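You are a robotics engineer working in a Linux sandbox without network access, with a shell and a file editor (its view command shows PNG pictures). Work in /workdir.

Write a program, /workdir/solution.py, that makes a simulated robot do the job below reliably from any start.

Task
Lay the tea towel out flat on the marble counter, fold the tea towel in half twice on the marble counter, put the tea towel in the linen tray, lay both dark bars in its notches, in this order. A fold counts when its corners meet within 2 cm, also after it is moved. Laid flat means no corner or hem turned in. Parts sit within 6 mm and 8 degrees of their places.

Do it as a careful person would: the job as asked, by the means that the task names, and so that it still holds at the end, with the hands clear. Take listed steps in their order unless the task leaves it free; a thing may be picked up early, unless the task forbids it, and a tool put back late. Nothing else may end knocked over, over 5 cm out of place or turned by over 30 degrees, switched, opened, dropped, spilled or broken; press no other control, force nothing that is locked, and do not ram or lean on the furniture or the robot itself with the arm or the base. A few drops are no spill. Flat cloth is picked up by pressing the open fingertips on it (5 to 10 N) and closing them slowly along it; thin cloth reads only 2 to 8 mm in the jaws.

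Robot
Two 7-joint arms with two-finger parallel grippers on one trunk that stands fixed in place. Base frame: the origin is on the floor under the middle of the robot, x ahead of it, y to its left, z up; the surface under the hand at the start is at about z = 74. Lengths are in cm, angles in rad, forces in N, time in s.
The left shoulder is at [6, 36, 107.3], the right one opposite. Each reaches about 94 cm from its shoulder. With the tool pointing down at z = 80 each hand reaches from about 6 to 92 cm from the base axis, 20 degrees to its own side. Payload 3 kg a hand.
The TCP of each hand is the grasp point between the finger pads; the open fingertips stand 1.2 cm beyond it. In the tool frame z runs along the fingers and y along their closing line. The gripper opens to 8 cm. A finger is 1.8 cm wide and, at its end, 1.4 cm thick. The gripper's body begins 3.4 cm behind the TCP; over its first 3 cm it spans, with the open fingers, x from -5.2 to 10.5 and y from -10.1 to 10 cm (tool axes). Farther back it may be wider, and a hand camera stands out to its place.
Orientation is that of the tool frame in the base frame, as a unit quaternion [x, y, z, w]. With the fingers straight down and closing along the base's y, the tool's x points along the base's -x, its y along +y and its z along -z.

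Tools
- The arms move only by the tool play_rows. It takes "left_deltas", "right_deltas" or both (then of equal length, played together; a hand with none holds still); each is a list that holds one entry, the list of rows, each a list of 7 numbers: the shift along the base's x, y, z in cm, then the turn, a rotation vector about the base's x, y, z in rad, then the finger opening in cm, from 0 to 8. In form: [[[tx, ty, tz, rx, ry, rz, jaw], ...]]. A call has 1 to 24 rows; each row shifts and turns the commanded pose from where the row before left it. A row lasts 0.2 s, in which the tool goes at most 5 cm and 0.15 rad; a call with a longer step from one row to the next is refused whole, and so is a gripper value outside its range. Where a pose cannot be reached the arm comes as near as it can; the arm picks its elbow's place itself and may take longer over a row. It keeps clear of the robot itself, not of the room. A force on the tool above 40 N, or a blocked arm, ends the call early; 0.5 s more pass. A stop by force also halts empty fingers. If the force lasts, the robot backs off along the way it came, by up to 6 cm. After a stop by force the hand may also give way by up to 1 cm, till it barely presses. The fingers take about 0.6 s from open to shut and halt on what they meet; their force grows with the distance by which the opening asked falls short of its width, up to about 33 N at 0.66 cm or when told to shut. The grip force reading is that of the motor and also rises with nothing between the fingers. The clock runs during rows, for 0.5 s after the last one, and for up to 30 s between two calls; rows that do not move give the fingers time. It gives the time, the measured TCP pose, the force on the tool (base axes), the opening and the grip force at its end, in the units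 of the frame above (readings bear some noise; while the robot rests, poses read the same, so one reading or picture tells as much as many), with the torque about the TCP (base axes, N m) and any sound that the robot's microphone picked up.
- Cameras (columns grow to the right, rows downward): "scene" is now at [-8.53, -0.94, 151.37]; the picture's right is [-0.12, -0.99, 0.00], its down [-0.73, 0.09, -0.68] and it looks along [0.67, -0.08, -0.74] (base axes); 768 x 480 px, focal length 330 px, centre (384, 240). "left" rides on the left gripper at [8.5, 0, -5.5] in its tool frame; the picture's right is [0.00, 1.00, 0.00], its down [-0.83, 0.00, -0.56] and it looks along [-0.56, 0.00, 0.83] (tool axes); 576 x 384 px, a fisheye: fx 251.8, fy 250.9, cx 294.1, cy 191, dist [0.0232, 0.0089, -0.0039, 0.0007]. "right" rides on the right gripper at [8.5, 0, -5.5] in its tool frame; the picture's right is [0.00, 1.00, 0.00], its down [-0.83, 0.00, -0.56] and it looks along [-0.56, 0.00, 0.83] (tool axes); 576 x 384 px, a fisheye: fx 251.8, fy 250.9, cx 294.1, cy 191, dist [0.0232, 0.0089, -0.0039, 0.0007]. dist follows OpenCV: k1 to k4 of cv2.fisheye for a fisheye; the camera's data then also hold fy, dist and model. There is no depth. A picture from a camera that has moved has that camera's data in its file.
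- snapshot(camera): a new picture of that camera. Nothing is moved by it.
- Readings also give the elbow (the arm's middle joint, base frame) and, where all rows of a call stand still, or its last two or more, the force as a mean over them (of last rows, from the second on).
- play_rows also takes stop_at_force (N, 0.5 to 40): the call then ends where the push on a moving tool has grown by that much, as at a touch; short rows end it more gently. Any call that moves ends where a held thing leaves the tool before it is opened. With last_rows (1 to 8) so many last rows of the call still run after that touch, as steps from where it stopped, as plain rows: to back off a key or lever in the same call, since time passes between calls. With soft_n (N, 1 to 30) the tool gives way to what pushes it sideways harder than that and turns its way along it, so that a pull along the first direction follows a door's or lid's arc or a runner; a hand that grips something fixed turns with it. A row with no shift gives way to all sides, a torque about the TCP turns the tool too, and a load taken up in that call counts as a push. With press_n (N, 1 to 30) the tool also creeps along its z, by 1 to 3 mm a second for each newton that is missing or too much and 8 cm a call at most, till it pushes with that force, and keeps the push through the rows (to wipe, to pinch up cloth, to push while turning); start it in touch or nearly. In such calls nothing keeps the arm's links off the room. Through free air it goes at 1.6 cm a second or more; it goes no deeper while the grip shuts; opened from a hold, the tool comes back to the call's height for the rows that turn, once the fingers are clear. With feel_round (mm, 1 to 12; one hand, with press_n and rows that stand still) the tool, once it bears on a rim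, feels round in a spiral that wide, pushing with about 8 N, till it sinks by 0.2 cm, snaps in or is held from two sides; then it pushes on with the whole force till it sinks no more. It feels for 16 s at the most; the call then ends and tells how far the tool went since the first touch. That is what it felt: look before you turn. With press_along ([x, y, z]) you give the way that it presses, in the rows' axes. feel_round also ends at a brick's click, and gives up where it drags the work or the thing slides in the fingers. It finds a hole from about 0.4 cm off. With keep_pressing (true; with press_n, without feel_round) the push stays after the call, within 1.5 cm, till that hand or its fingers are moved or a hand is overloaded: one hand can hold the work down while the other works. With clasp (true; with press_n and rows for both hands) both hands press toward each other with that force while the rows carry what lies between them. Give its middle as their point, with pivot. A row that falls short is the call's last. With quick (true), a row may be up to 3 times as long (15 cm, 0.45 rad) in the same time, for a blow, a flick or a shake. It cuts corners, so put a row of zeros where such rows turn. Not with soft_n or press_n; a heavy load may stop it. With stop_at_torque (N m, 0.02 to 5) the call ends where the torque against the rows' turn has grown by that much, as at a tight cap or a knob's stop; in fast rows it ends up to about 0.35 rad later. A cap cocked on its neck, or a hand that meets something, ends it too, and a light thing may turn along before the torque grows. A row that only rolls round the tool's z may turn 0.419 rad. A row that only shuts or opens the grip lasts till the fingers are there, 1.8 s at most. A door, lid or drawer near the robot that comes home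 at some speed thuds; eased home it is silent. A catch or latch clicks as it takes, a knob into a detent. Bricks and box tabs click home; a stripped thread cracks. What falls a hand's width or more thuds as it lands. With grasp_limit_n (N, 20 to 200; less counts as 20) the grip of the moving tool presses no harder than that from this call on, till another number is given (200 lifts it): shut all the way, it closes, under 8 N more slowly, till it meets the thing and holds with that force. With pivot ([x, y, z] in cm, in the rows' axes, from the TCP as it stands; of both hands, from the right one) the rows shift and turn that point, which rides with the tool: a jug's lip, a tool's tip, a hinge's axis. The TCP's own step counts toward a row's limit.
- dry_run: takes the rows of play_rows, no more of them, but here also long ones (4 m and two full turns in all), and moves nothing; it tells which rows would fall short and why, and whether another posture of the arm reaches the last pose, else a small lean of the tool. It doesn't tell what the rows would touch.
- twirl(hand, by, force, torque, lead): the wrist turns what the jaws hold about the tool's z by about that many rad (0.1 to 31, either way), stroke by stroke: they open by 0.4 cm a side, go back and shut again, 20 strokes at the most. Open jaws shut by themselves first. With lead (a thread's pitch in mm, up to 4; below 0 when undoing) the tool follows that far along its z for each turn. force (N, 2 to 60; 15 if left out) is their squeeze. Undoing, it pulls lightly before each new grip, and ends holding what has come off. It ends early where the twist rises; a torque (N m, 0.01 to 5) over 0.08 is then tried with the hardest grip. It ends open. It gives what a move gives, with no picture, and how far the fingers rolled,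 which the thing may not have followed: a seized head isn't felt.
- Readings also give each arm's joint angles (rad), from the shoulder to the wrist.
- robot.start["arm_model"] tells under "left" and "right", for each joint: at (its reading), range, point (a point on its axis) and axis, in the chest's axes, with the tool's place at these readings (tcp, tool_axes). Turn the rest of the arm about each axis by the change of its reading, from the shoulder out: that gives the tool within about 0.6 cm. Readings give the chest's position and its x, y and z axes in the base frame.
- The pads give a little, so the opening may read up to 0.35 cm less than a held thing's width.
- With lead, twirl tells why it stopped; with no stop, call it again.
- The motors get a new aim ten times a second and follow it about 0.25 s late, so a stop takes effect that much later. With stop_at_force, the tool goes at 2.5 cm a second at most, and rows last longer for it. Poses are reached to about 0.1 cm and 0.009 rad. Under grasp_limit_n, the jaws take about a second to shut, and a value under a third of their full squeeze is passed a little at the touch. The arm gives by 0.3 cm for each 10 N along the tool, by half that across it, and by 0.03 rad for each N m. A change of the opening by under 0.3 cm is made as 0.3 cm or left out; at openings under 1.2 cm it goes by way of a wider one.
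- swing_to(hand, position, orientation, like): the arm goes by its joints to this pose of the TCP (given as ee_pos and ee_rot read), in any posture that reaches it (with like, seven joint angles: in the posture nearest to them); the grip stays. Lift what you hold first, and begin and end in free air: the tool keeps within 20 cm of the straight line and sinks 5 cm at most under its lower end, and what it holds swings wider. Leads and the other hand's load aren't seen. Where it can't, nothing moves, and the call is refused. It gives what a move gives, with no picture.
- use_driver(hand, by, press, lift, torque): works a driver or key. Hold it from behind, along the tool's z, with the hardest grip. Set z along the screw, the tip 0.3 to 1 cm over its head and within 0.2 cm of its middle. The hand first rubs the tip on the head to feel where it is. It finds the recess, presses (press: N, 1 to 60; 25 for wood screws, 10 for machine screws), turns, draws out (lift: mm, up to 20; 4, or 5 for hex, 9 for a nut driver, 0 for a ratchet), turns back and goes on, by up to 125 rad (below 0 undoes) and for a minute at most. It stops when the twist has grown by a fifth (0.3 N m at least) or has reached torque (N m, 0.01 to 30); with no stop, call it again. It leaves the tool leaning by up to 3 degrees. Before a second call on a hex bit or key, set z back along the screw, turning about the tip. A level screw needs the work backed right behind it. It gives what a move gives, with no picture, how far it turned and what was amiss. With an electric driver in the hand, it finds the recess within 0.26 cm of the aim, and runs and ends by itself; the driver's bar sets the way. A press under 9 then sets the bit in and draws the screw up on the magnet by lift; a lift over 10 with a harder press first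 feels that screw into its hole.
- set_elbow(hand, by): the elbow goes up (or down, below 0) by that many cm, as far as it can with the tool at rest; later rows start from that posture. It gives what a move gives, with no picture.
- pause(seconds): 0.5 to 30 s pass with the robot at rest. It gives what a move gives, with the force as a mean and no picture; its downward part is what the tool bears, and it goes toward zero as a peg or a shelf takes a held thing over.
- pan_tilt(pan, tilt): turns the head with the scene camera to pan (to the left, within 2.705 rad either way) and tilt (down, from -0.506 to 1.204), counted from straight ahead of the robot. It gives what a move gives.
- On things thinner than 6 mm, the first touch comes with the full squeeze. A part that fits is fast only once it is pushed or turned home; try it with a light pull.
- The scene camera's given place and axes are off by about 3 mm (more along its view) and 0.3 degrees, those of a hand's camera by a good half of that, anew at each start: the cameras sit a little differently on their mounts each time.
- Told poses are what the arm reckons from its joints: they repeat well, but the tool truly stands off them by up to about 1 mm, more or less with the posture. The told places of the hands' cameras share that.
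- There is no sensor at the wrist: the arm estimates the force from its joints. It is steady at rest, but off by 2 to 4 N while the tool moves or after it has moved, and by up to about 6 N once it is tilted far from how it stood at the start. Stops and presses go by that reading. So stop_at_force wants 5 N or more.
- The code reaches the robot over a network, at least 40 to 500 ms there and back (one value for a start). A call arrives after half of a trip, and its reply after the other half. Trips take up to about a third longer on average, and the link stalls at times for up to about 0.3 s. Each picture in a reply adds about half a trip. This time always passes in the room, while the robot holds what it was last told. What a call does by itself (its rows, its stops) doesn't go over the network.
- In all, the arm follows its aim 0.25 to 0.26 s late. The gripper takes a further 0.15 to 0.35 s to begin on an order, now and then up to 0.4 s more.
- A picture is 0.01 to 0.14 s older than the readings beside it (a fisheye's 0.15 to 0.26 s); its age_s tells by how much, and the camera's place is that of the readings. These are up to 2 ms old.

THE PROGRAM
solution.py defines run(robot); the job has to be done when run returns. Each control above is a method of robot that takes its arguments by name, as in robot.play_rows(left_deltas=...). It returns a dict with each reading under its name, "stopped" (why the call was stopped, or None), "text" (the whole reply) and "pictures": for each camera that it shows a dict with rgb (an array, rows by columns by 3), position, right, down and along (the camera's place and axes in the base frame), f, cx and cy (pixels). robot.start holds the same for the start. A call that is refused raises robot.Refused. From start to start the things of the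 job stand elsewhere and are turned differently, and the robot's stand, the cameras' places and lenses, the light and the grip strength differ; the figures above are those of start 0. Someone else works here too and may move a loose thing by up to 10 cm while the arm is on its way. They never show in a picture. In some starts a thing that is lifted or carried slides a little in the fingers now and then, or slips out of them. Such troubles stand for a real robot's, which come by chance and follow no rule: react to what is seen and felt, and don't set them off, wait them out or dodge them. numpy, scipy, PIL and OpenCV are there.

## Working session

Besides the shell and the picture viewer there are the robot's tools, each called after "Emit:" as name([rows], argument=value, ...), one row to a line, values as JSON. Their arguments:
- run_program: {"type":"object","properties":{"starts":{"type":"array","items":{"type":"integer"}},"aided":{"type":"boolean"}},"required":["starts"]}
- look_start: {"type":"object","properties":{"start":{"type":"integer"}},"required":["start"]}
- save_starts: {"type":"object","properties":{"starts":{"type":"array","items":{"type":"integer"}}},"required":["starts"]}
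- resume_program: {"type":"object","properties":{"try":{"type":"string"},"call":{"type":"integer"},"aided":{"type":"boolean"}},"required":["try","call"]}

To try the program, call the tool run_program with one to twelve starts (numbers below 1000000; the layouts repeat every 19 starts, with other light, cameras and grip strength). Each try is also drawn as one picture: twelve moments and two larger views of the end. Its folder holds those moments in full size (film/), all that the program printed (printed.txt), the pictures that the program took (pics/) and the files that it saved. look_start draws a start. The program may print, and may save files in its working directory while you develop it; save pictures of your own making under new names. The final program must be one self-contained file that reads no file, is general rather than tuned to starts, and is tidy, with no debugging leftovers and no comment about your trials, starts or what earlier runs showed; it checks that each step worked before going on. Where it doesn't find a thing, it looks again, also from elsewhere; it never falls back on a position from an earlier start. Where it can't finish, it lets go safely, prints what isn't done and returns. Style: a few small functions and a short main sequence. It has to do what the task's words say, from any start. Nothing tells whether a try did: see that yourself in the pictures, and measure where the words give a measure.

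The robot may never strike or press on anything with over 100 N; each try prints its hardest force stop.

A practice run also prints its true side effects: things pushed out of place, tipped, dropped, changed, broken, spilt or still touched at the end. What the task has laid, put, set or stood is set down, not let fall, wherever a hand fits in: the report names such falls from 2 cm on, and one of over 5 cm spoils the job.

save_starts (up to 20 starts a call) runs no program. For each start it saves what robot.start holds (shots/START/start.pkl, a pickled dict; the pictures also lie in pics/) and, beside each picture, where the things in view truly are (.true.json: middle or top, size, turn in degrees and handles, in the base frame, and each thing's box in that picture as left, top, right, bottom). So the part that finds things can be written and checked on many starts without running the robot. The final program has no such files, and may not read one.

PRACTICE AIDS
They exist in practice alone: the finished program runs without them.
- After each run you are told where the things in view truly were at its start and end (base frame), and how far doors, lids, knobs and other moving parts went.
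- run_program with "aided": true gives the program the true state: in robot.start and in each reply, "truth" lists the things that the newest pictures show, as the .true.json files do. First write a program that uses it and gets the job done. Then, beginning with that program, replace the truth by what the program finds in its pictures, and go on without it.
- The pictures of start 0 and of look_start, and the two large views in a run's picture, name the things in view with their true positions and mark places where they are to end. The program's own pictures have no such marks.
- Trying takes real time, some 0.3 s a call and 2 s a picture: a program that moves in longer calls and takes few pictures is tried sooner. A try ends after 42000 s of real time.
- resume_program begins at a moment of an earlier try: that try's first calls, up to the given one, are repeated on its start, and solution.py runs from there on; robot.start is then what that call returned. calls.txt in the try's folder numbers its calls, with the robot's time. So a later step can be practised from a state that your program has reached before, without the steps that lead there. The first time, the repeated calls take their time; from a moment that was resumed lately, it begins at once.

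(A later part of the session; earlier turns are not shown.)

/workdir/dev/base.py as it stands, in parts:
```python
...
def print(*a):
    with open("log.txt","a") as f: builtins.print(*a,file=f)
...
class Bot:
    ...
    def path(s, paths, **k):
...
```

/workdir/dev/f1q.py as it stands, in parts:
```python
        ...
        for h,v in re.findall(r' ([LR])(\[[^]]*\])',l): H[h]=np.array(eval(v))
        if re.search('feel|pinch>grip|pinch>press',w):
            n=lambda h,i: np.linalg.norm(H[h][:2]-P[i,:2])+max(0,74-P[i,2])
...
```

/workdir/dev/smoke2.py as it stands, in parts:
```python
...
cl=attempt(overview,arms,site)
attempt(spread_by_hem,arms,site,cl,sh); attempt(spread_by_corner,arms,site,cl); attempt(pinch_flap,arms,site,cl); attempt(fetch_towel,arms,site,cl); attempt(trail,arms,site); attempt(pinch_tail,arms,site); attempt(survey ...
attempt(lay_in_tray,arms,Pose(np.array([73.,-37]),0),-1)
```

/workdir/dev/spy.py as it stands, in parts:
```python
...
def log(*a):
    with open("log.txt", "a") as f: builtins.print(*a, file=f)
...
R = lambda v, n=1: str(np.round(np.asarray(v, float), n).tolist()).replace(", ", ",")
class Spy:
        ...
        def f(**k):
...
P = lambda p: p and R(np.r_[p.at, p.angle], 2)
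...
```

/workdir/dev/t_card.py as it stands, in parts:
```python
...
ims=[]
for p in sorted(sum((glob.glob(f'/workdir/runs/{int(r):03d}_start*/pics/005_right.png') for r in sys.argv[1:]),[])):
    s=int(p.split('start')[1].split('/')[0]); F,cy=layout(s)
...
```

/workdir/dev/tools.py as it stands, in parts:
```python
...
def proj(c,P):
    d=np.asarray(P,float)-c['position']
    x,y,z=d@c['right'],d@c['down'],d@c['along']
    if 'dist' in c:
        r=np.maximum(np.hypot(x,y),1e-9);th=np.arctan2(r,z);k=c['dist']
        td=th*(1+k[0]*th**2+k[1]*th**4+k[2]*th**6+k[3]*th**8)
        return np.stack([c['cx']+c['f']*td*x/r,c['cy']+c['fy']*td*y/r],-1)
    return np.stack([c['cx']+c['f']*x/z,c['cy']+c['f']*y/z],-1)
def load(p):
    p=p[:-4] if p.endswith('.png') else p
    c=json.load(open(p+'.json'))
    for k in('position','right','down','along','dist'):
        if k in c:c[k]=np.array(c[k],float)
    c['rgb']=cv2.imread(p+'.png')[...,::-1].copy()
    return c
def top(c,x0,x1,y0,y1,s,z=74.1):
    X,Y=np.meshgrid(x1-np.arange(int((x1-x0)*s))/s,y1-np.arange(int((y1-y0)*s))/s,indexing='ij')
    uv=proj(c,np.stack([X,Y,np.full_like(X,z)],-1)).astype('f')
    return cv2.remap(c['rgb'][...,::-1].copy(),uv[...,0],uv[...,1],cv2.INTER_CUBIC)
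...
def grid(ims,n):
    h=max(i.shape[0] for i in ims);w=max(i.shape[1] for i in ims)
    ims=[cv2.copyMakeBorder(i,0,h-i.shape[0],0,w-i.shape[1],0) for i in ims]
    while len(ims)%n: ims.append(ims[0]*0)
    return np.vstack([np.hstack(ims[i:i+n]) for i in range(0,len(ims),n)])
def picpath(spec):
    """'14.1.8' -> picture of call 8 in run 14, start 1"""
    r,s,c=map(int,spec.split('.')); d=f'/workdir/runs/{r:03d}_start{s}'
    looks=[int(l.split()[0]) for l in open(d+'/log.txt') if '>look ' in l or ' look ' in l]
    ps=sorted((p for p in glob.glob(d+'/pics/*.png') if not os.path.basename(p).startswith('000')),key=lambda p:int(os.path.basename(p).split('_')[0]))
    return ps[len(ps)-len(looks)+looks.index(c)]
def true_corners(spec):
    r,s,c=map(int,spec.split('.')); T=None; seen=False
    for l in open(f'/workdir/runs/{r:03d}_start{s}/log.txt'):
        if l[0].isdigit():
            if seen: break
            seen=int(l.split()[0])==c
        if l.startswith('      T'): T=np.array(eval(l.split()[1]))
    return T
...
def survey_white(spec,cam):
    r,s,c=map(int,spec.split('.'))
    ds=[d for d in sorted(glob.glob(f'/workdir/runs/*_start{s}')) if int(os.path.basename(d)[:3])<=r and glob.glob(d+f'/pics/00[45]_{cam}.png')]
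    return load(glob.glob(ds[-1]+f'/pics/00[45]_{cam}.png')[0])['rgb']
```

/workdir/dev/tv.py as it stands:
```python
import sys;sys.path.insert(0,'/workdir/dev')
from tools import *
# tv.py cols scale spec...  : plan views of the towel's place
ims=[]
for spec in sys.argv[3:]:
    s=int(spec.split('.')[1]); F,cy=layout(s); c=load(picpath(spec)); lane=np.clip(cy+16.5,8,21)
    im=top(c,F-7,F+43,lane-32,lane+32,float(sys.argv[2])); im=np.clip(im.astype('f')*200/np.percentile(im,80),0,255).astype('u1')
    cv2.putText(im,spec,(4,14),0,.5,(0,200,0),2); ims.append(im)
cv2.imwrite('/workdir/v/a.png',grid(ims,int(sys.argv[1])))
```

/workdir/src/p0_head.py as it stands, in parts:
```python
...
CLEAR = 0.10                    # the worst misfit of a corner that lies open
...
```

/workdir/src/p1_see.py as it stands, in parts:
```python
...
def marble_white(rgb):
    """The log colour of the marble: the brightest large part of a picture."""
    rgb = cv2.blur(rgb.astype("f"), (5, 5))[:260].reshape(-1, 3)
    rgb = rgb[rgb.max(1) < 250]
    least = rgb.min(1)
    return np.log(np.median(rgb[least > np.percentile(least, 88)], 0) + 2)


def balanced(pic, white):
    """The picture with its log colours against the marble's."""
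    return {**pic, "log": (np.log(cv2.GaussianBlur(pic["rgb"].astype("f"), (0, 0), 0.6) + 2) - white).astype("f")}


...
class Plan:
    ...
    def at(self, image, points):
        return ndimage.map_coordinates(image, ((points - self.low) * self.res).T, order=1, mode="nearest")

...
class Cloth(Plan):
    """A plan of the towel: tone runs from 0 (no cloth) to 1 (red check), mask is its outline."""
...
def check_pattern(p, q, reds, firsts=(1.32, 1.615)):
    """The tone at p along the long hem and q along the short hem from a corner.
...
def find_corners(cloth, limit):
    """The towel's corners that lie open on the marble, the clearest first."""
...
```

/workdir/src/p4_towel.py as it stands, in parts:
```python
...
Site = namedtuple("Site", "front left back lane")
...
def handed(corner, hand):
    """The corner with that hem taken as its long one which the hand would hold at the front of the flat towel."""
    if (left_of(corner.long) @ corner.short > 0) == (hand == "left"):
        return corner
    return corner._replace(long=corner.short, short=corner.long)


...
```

```bash
cd /workdir; grep -h fit_sheet runs/045_*/log.txt | cut -c1-150; grep -E "overview>view>see_cloth>look|pinch_mate>view>see_cloth>look" runs/045_start{16,43,2}/log.txt | awk '{print $1,substr($3,1,40)}' | sed 's/runs.045_start//; s/.log.txt//' | tr '\n' ';'; python dev/tv.py 4 6 45.2.54 45.11.107 45.13.113 45.29.165
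```

```text
   fit_sheet U 1.41 std 0.062 flaw 0.37 tips [0.3,-0.0,0.6,-0.6] sides [44.9,34.9,44.4,35.2] quad [[45.3,30.3],[46.2,-14.6],[81.0,-12.8],[80.5,31.7]]
   fit_sheet U 2.00 std 0.065 flaw 0.38 tips [0.2,0.0,1.7,0.2] sides [45.1,34.1,43.4,34.0] quad [[54.7,39.8],[54.8,-5.3],[88.9,-3.8],[88.7,39.6]]
   fit_sheet U 1.63 std 0.062 flaw 0.42 tips [-0.1,0.1,0.0,0.5] sides [46.2,35.1,44.6,34.1] quad [[45.3,35.6],[45.0,-10.6],[80.0,-10.7],[79.3,33.9]]
   fit_sheet U 1.41 std 0.059 flaw 0.31 tips [0.1,0.1,0.3,1.2] sides [46.1,34.7,43.8,34.1] quad [[49.5,40.5],[50.2,-5.6],[84.9,-4.9],[83.5,38.9]]
16:12 overview>view>see_cloth>look;16:41 spread_by_corner>pinch_mate>view>see_clo;16:46 overview>view>see_cloth>look;16:77 spread_by_corner>pinch_mate>view>see_clo;16:82 overview>view>see_cloth>look;16:95 spread_by_corner>overview>view>see_cloth;43:12 overview>view>see_cloth>look;43:24 overview>view>see_cloth>look;43:30 spread_by_corner>overview>view>see_cloth;43:62 overview>view>see_cloth>look;43:92 spread_by_corner>pinch_mate>view>see_clo;43:109 overview>view>see_cloth>look;43:139 spread_by_corner>pinch_mate>view>see_clo;43:156 overview>view>see_cloth>look;43:160 spread_by_corner>overview>view>see_cloth;43:192 overview>view>see_cloth>look;2:12 overview>view>see_cloth>look;2:37 spread_by_corner>pinch_mate>view>see_clo;2:54 overview>view>see_cloth>look;2:117 overview>view>see_cloth>look;
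```

View /workdir/v/a.png

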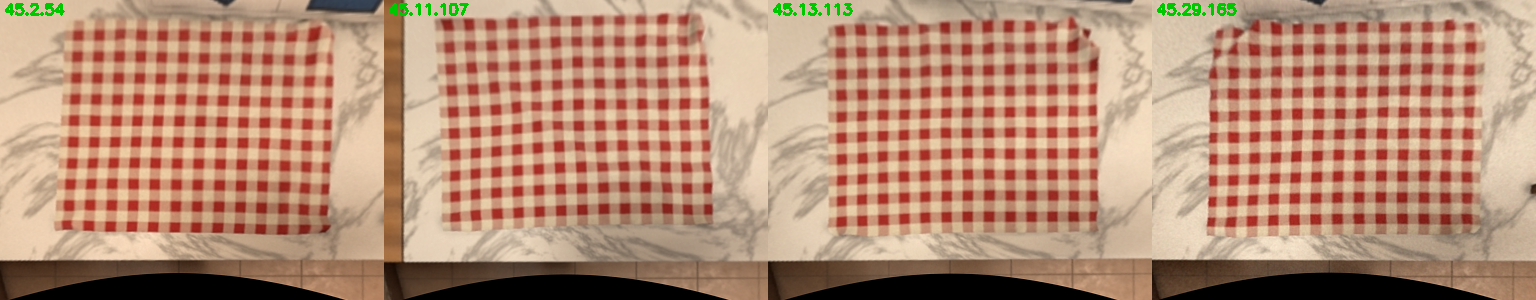

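```bash
cd /workdir; cat > dev/zc.py <<'E'
import sys;sys.path.insert(0,'/workdir/dev')
from tools import *
# zc.py cols spec[:corner]... zoom on true corners (order NL NR FR FL)
ims=[]
for a in sys.argv[2:]:
    spec,_,ks=a.partition(':'); c=load(picpath(spec)); T=true_corners(spec); m=T[:,:2]-T[:,:2].mean(0)
    order=[np.argmax(m@v) for v in ((-1,1),(-1,-1),(1,-1),(1,1))]
    for k in ks or '0123':
        p=T[order[int(k)]]; u,v=proj(c,p); im=cv2.getRectSubPix(c['rgb'][...,::-1].copy(),(70,70),(float(u),float(v)))
        im=cv2.resize(im,None,fx=4.3,fy=4.3,interpolation=cv2.INTER_CUBIC)[::-1,::-1]; im=np.clip(im.astype('f')*200/np.percentile(im,80),0,255).astype('u1').copy()
        cv2.circle(im,(150,150),2,(255,0,0),-1); cv2.putText(im,f'{spec}:{k} z{p[2]}',(4,14),0,.5,(0,200,0),2); ims.append(im)
cv2.imwrite('/workdir/v/a.png',grid(ims,int(sys.argv[1])))
E
python dev/zc.py 5 45.2.54:2 45.2.117:2 45.11.107:2 45.13.113:2 45.29.165:3 44.102.49:2 44.100.54:2 44.105.53:2 44.106.49:2 45.2.117:1; python dev/tv.py 5 4.8 45.16.41 45.16.46 45.16.77 45.16.82 45.16.95 45.43.92 45.43.109 45.43.139 45.43.156 45.43.192 2>&1; cp v/a.png v/b.png; python dev/zc.py 5 45.2.54:2 45.2.117:2 45.11.107:2 45.13.113:2 45.29.165:3 44.102.49:2 44.100.54:2 44.105.53:2 44.106.49:2 45.2.117:1
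```

```text
(no output)
```

View /workdir/v/a.png

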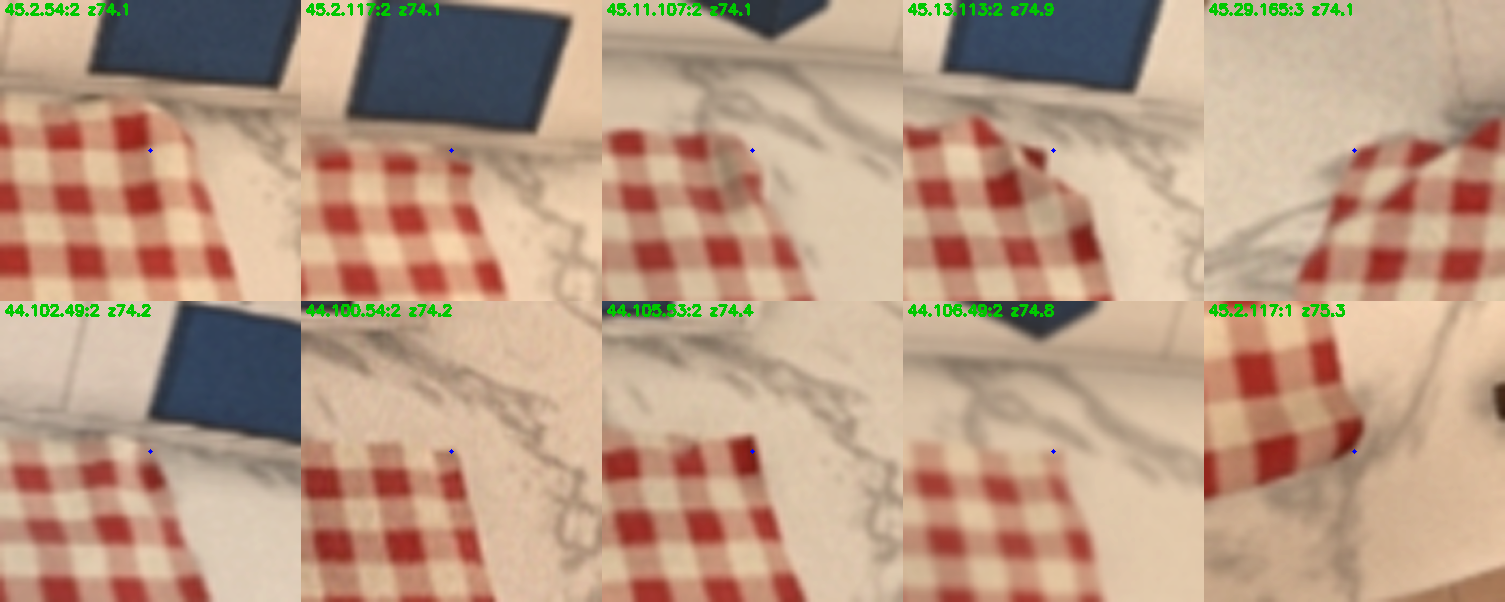

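View /workdir/v/b.png

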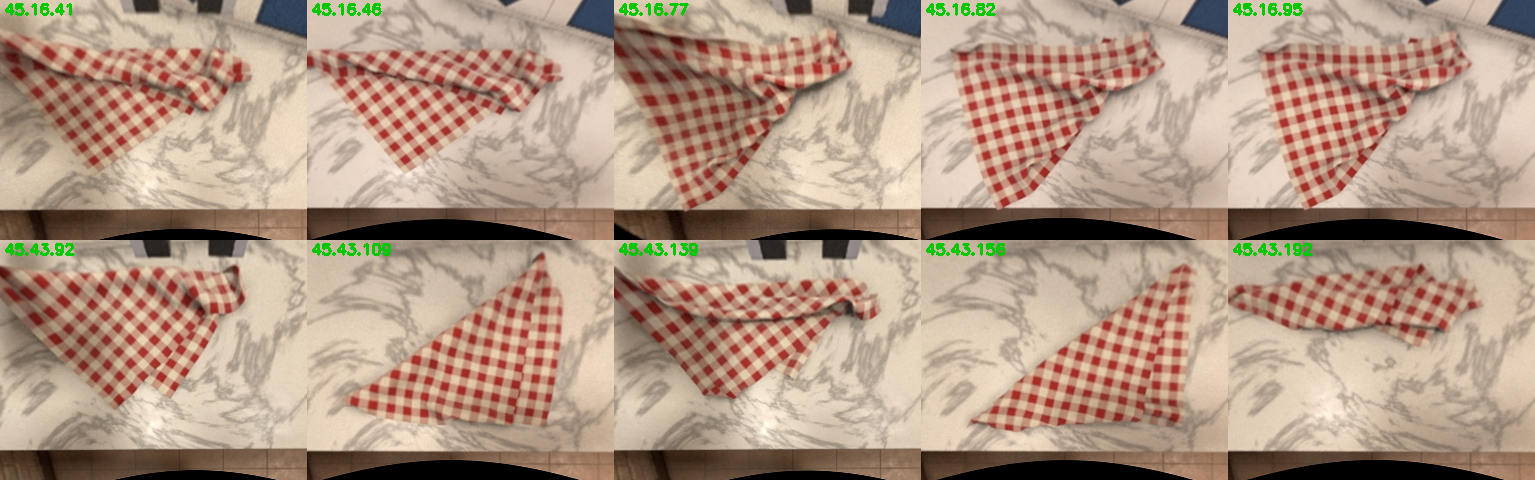

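```bash
cd /workdir; cat > dev/tails.py <<'E'
import sys;sys.path.insert(0,'/workdir/dev')
from tools import *
import re
ims=[]
for r in sys.argv[1:]:
  for d in sorted(glob.glob(f'/workdir/runs/{int(r):03d}_start*')):
    s=int(d.split('start')[1]); n=None
    for l in open(d+'/log.txt'):
        if 'pinch_tail' in l and 'look' in l and 'right' in l: n=int(l.split()[0])
        if n and 'pinch_tail' in l and 'pinch>grip' in l:
            spec=f'{r}.{s}.{n}'; T=true_corners(spec); P=np.array(eval(re.search(r'R(\[.*?\])',l)[1])); c=load(picpath(spec))
            im=top(c,P[0]-10,P[0]+10,P[1]-8,P[1]+16,9); im=np.clip(im.astype('f')*200/np.percentile(im,80),0,255).astype('u1')
            px=lambda p:(int((P[1]+16-p[1])*9),int((P[0]+10-p[0])*9))
            for i,t in enumerate(T): cv2.putText(im,str(i),px(t),0,.5,(255,0,0),2)
            cv2.rectangle(im,px(P[:2]+(0.9,1.4)),px(P[:2]+(-0.9,0)),(0,255,0),1)
            cv2.putText(im,spec+' '+l.split()[-1],(4,14),0,.5,(0,120,0),2); ims.append(im); n=None
cv2.imwrite('/workdir/v/a.png',grid(ims,7))
E
python dev/tails.py 44 45
```

```text
Traceback (most recent call last):
  File "/workdir/dev/tails.py", line 11, in <module>
    spec=f'{r}.{s}.{n}'; T=true_corners(spec); P=np.array(eval(re.search(r'R(\[.*?\])',l)[1])); c=load(picpath(spec))
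                                                               ~~~~~~~~~~~~~~~~~~~~~~~~~~^^^
TypeError: 'NoneType' object is not subscriptable
```

View /workdir/v/a.png

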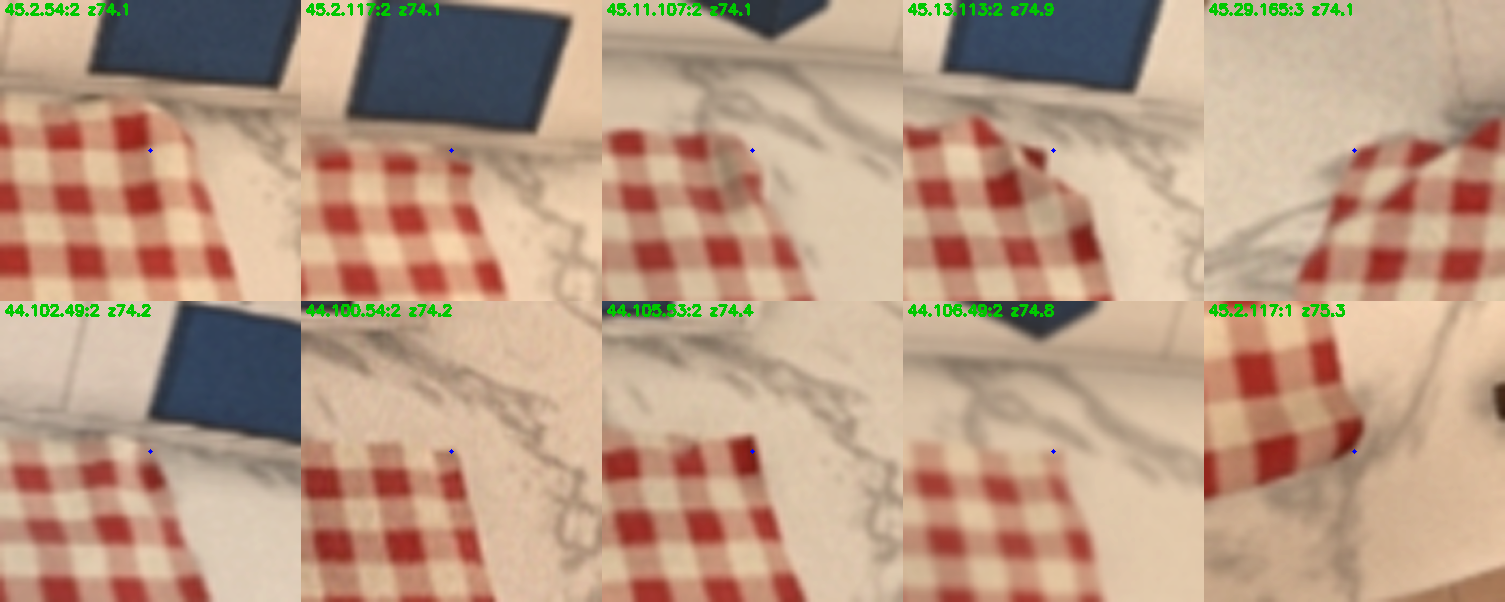

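```bash
cd /workdir; sed -i "s/'pinch>grip' in l:/'pinch>grip' in l and ' R[' in l:/" dev/tails.py; python dev/tails.py 44 45
```

```text
(no output)
```

View /workdir/v/a.png

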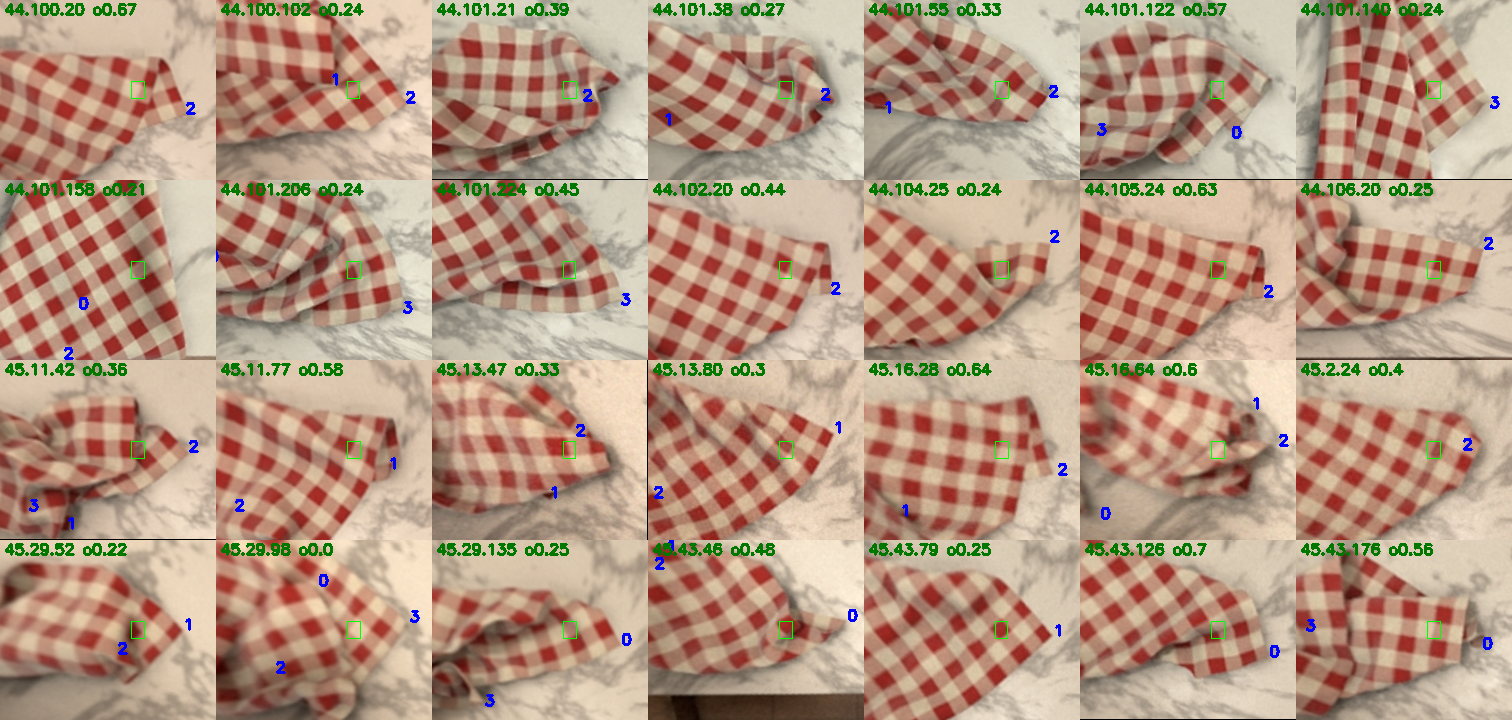

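```bash
cd /workdir; cat > dev/t_top.py <<'E'
import sys;sys.path.insert(0,'/workdir/dev')
from tools import *
import re
exec(''.join(open(f).read() for f in sorted(glob.glob('/workdir/src/p[01234]*.py'))))
def hem_fit(cloth, corner, reds, reaches=(6,9,12,15,18)):
    s=np.r_[corner.at,corner.long,corner.short,0,0,0,0]; out=[]
    for reach in reaches:
        p,q=np.mgrid[0.3:reach:0.3,0.3:5:0.3].reshape(2,-1); model=check_pattern(p,q,reds)
        basis=np.c_[np.ones_like(p),p,q,p*p/100,p*q/100]
        def residual(s):
            e=cloth.at(cloth.tone,basis@s.reshape(5,2))-model
            return np.r_[(e-e.mean())/np.sqrt(len(p)),0.3*(np.hypot(*s[2:4])-1),0.3*(np.hypot(*s[4:6])-1),0.02*s[6:]]
        r=least_squares(residual,s,x_scale=[1,1,.1,.1,.2,.2,1,1,1,1],max_nfev=15); s=r.x; out.append(np.linalg.norm(r.fun))
    return out,basis@s.reshape(5,2)
ims=[]
for r in sys.argv[1:]:
  for d in sorted(glob.glob(f'/workdir/runs/{int(r):03d}_start*')):
    s=int(d.split('start')[1]); L=open(d+'/log.txt').read().split('\n'); site=Site(*eval([l for l in L if l.startswith('   survey')][0].split()[1]))
    for l in L:
        if 'pinch_mate>view' in l and 'look' in l:
            n=int(l.split()[0]); spec=f'{r}.{s}.{n}'; T=true_corners(spec); c=load(picpath(spec))
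            cloth=Cloth(balanced(c,marble_white(survey_white(spec,'right'))),site)
            h=T[:,2].argmax(); mate=T[h^1]
            cs=[handed(k,'right') for k in find_corners(cloth,CLEAR+.01) if np.linalg.norm(k.at-mate[:2])<2.5]
            if not cs: continue
            fits=min((hem_fit(cloth,cs[0],reds) for reds in product((0,1),repeat=2)),key=lambda f:f[0][0])
            print(spec,np.round(fits[0],3))
            im=top(c,mate[0]-5,mate[0]+25,mate[1]-12,mate[1]+26,7); im=np.clip(im.astype('f')*200/np.percentile(im,80),0,255).astype('u1')
            for x,y in fits[1][::16]: cv2.circle(im,(int((mate[1]+26-y)*7),int((mate[0]+25-x)*7)),1,(255,0,0),-1)
            cv2.putText(im,f'{spec} {fits[0][-1]:.3f}',(4,14),0,.5,(0,120,0),2); ims.append(im)
cv2.imwrite('/workdir/v/a.png',grid(ims,5))
E
python dev/t_top.py 44 45
```

```text
44.100.32 [0.033 0.035 0.044 0.04  0.041]
44.100.114 [0.037 0.038 0.14  0.212 0.215]
44.101.50 [0.041 0.049 0.056 0.057 0.064]
44.101.67 [0.044 0.055 0.06  0.061 0.07 ]
44.101.170 [0.06  0.083 0.112 0.105 0.108]
44.101.236 [0.168 0.222 0.216 0.243 0.24 ]
44.102.32 [0.044 0.049 0.05  0.051 0.054]
44.104.37 [0.033 0.033 0.036 0.037 0.04 ]
44.105.36 [0.037 0.058 0.088 0.092 0.095]
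44.106.32 [0.037 0.042 0.05  0.051 0.053]
45.11.90 [0.045 0.056 0.064 0.065 0.071]
45.13.93 [0.033 0.036 0.043 0.045 0.051]
45.2.37 [0.047 0.054 0.057 0.058 0.062]
45.29.148 [0.041 0.042 0.042 0.046 0.05 ]
45.43.92 [0.055 0.167 0.147 0.145 0.147]
45.43.139 [0.145 0.15  0.141 0.139 0.138]
```

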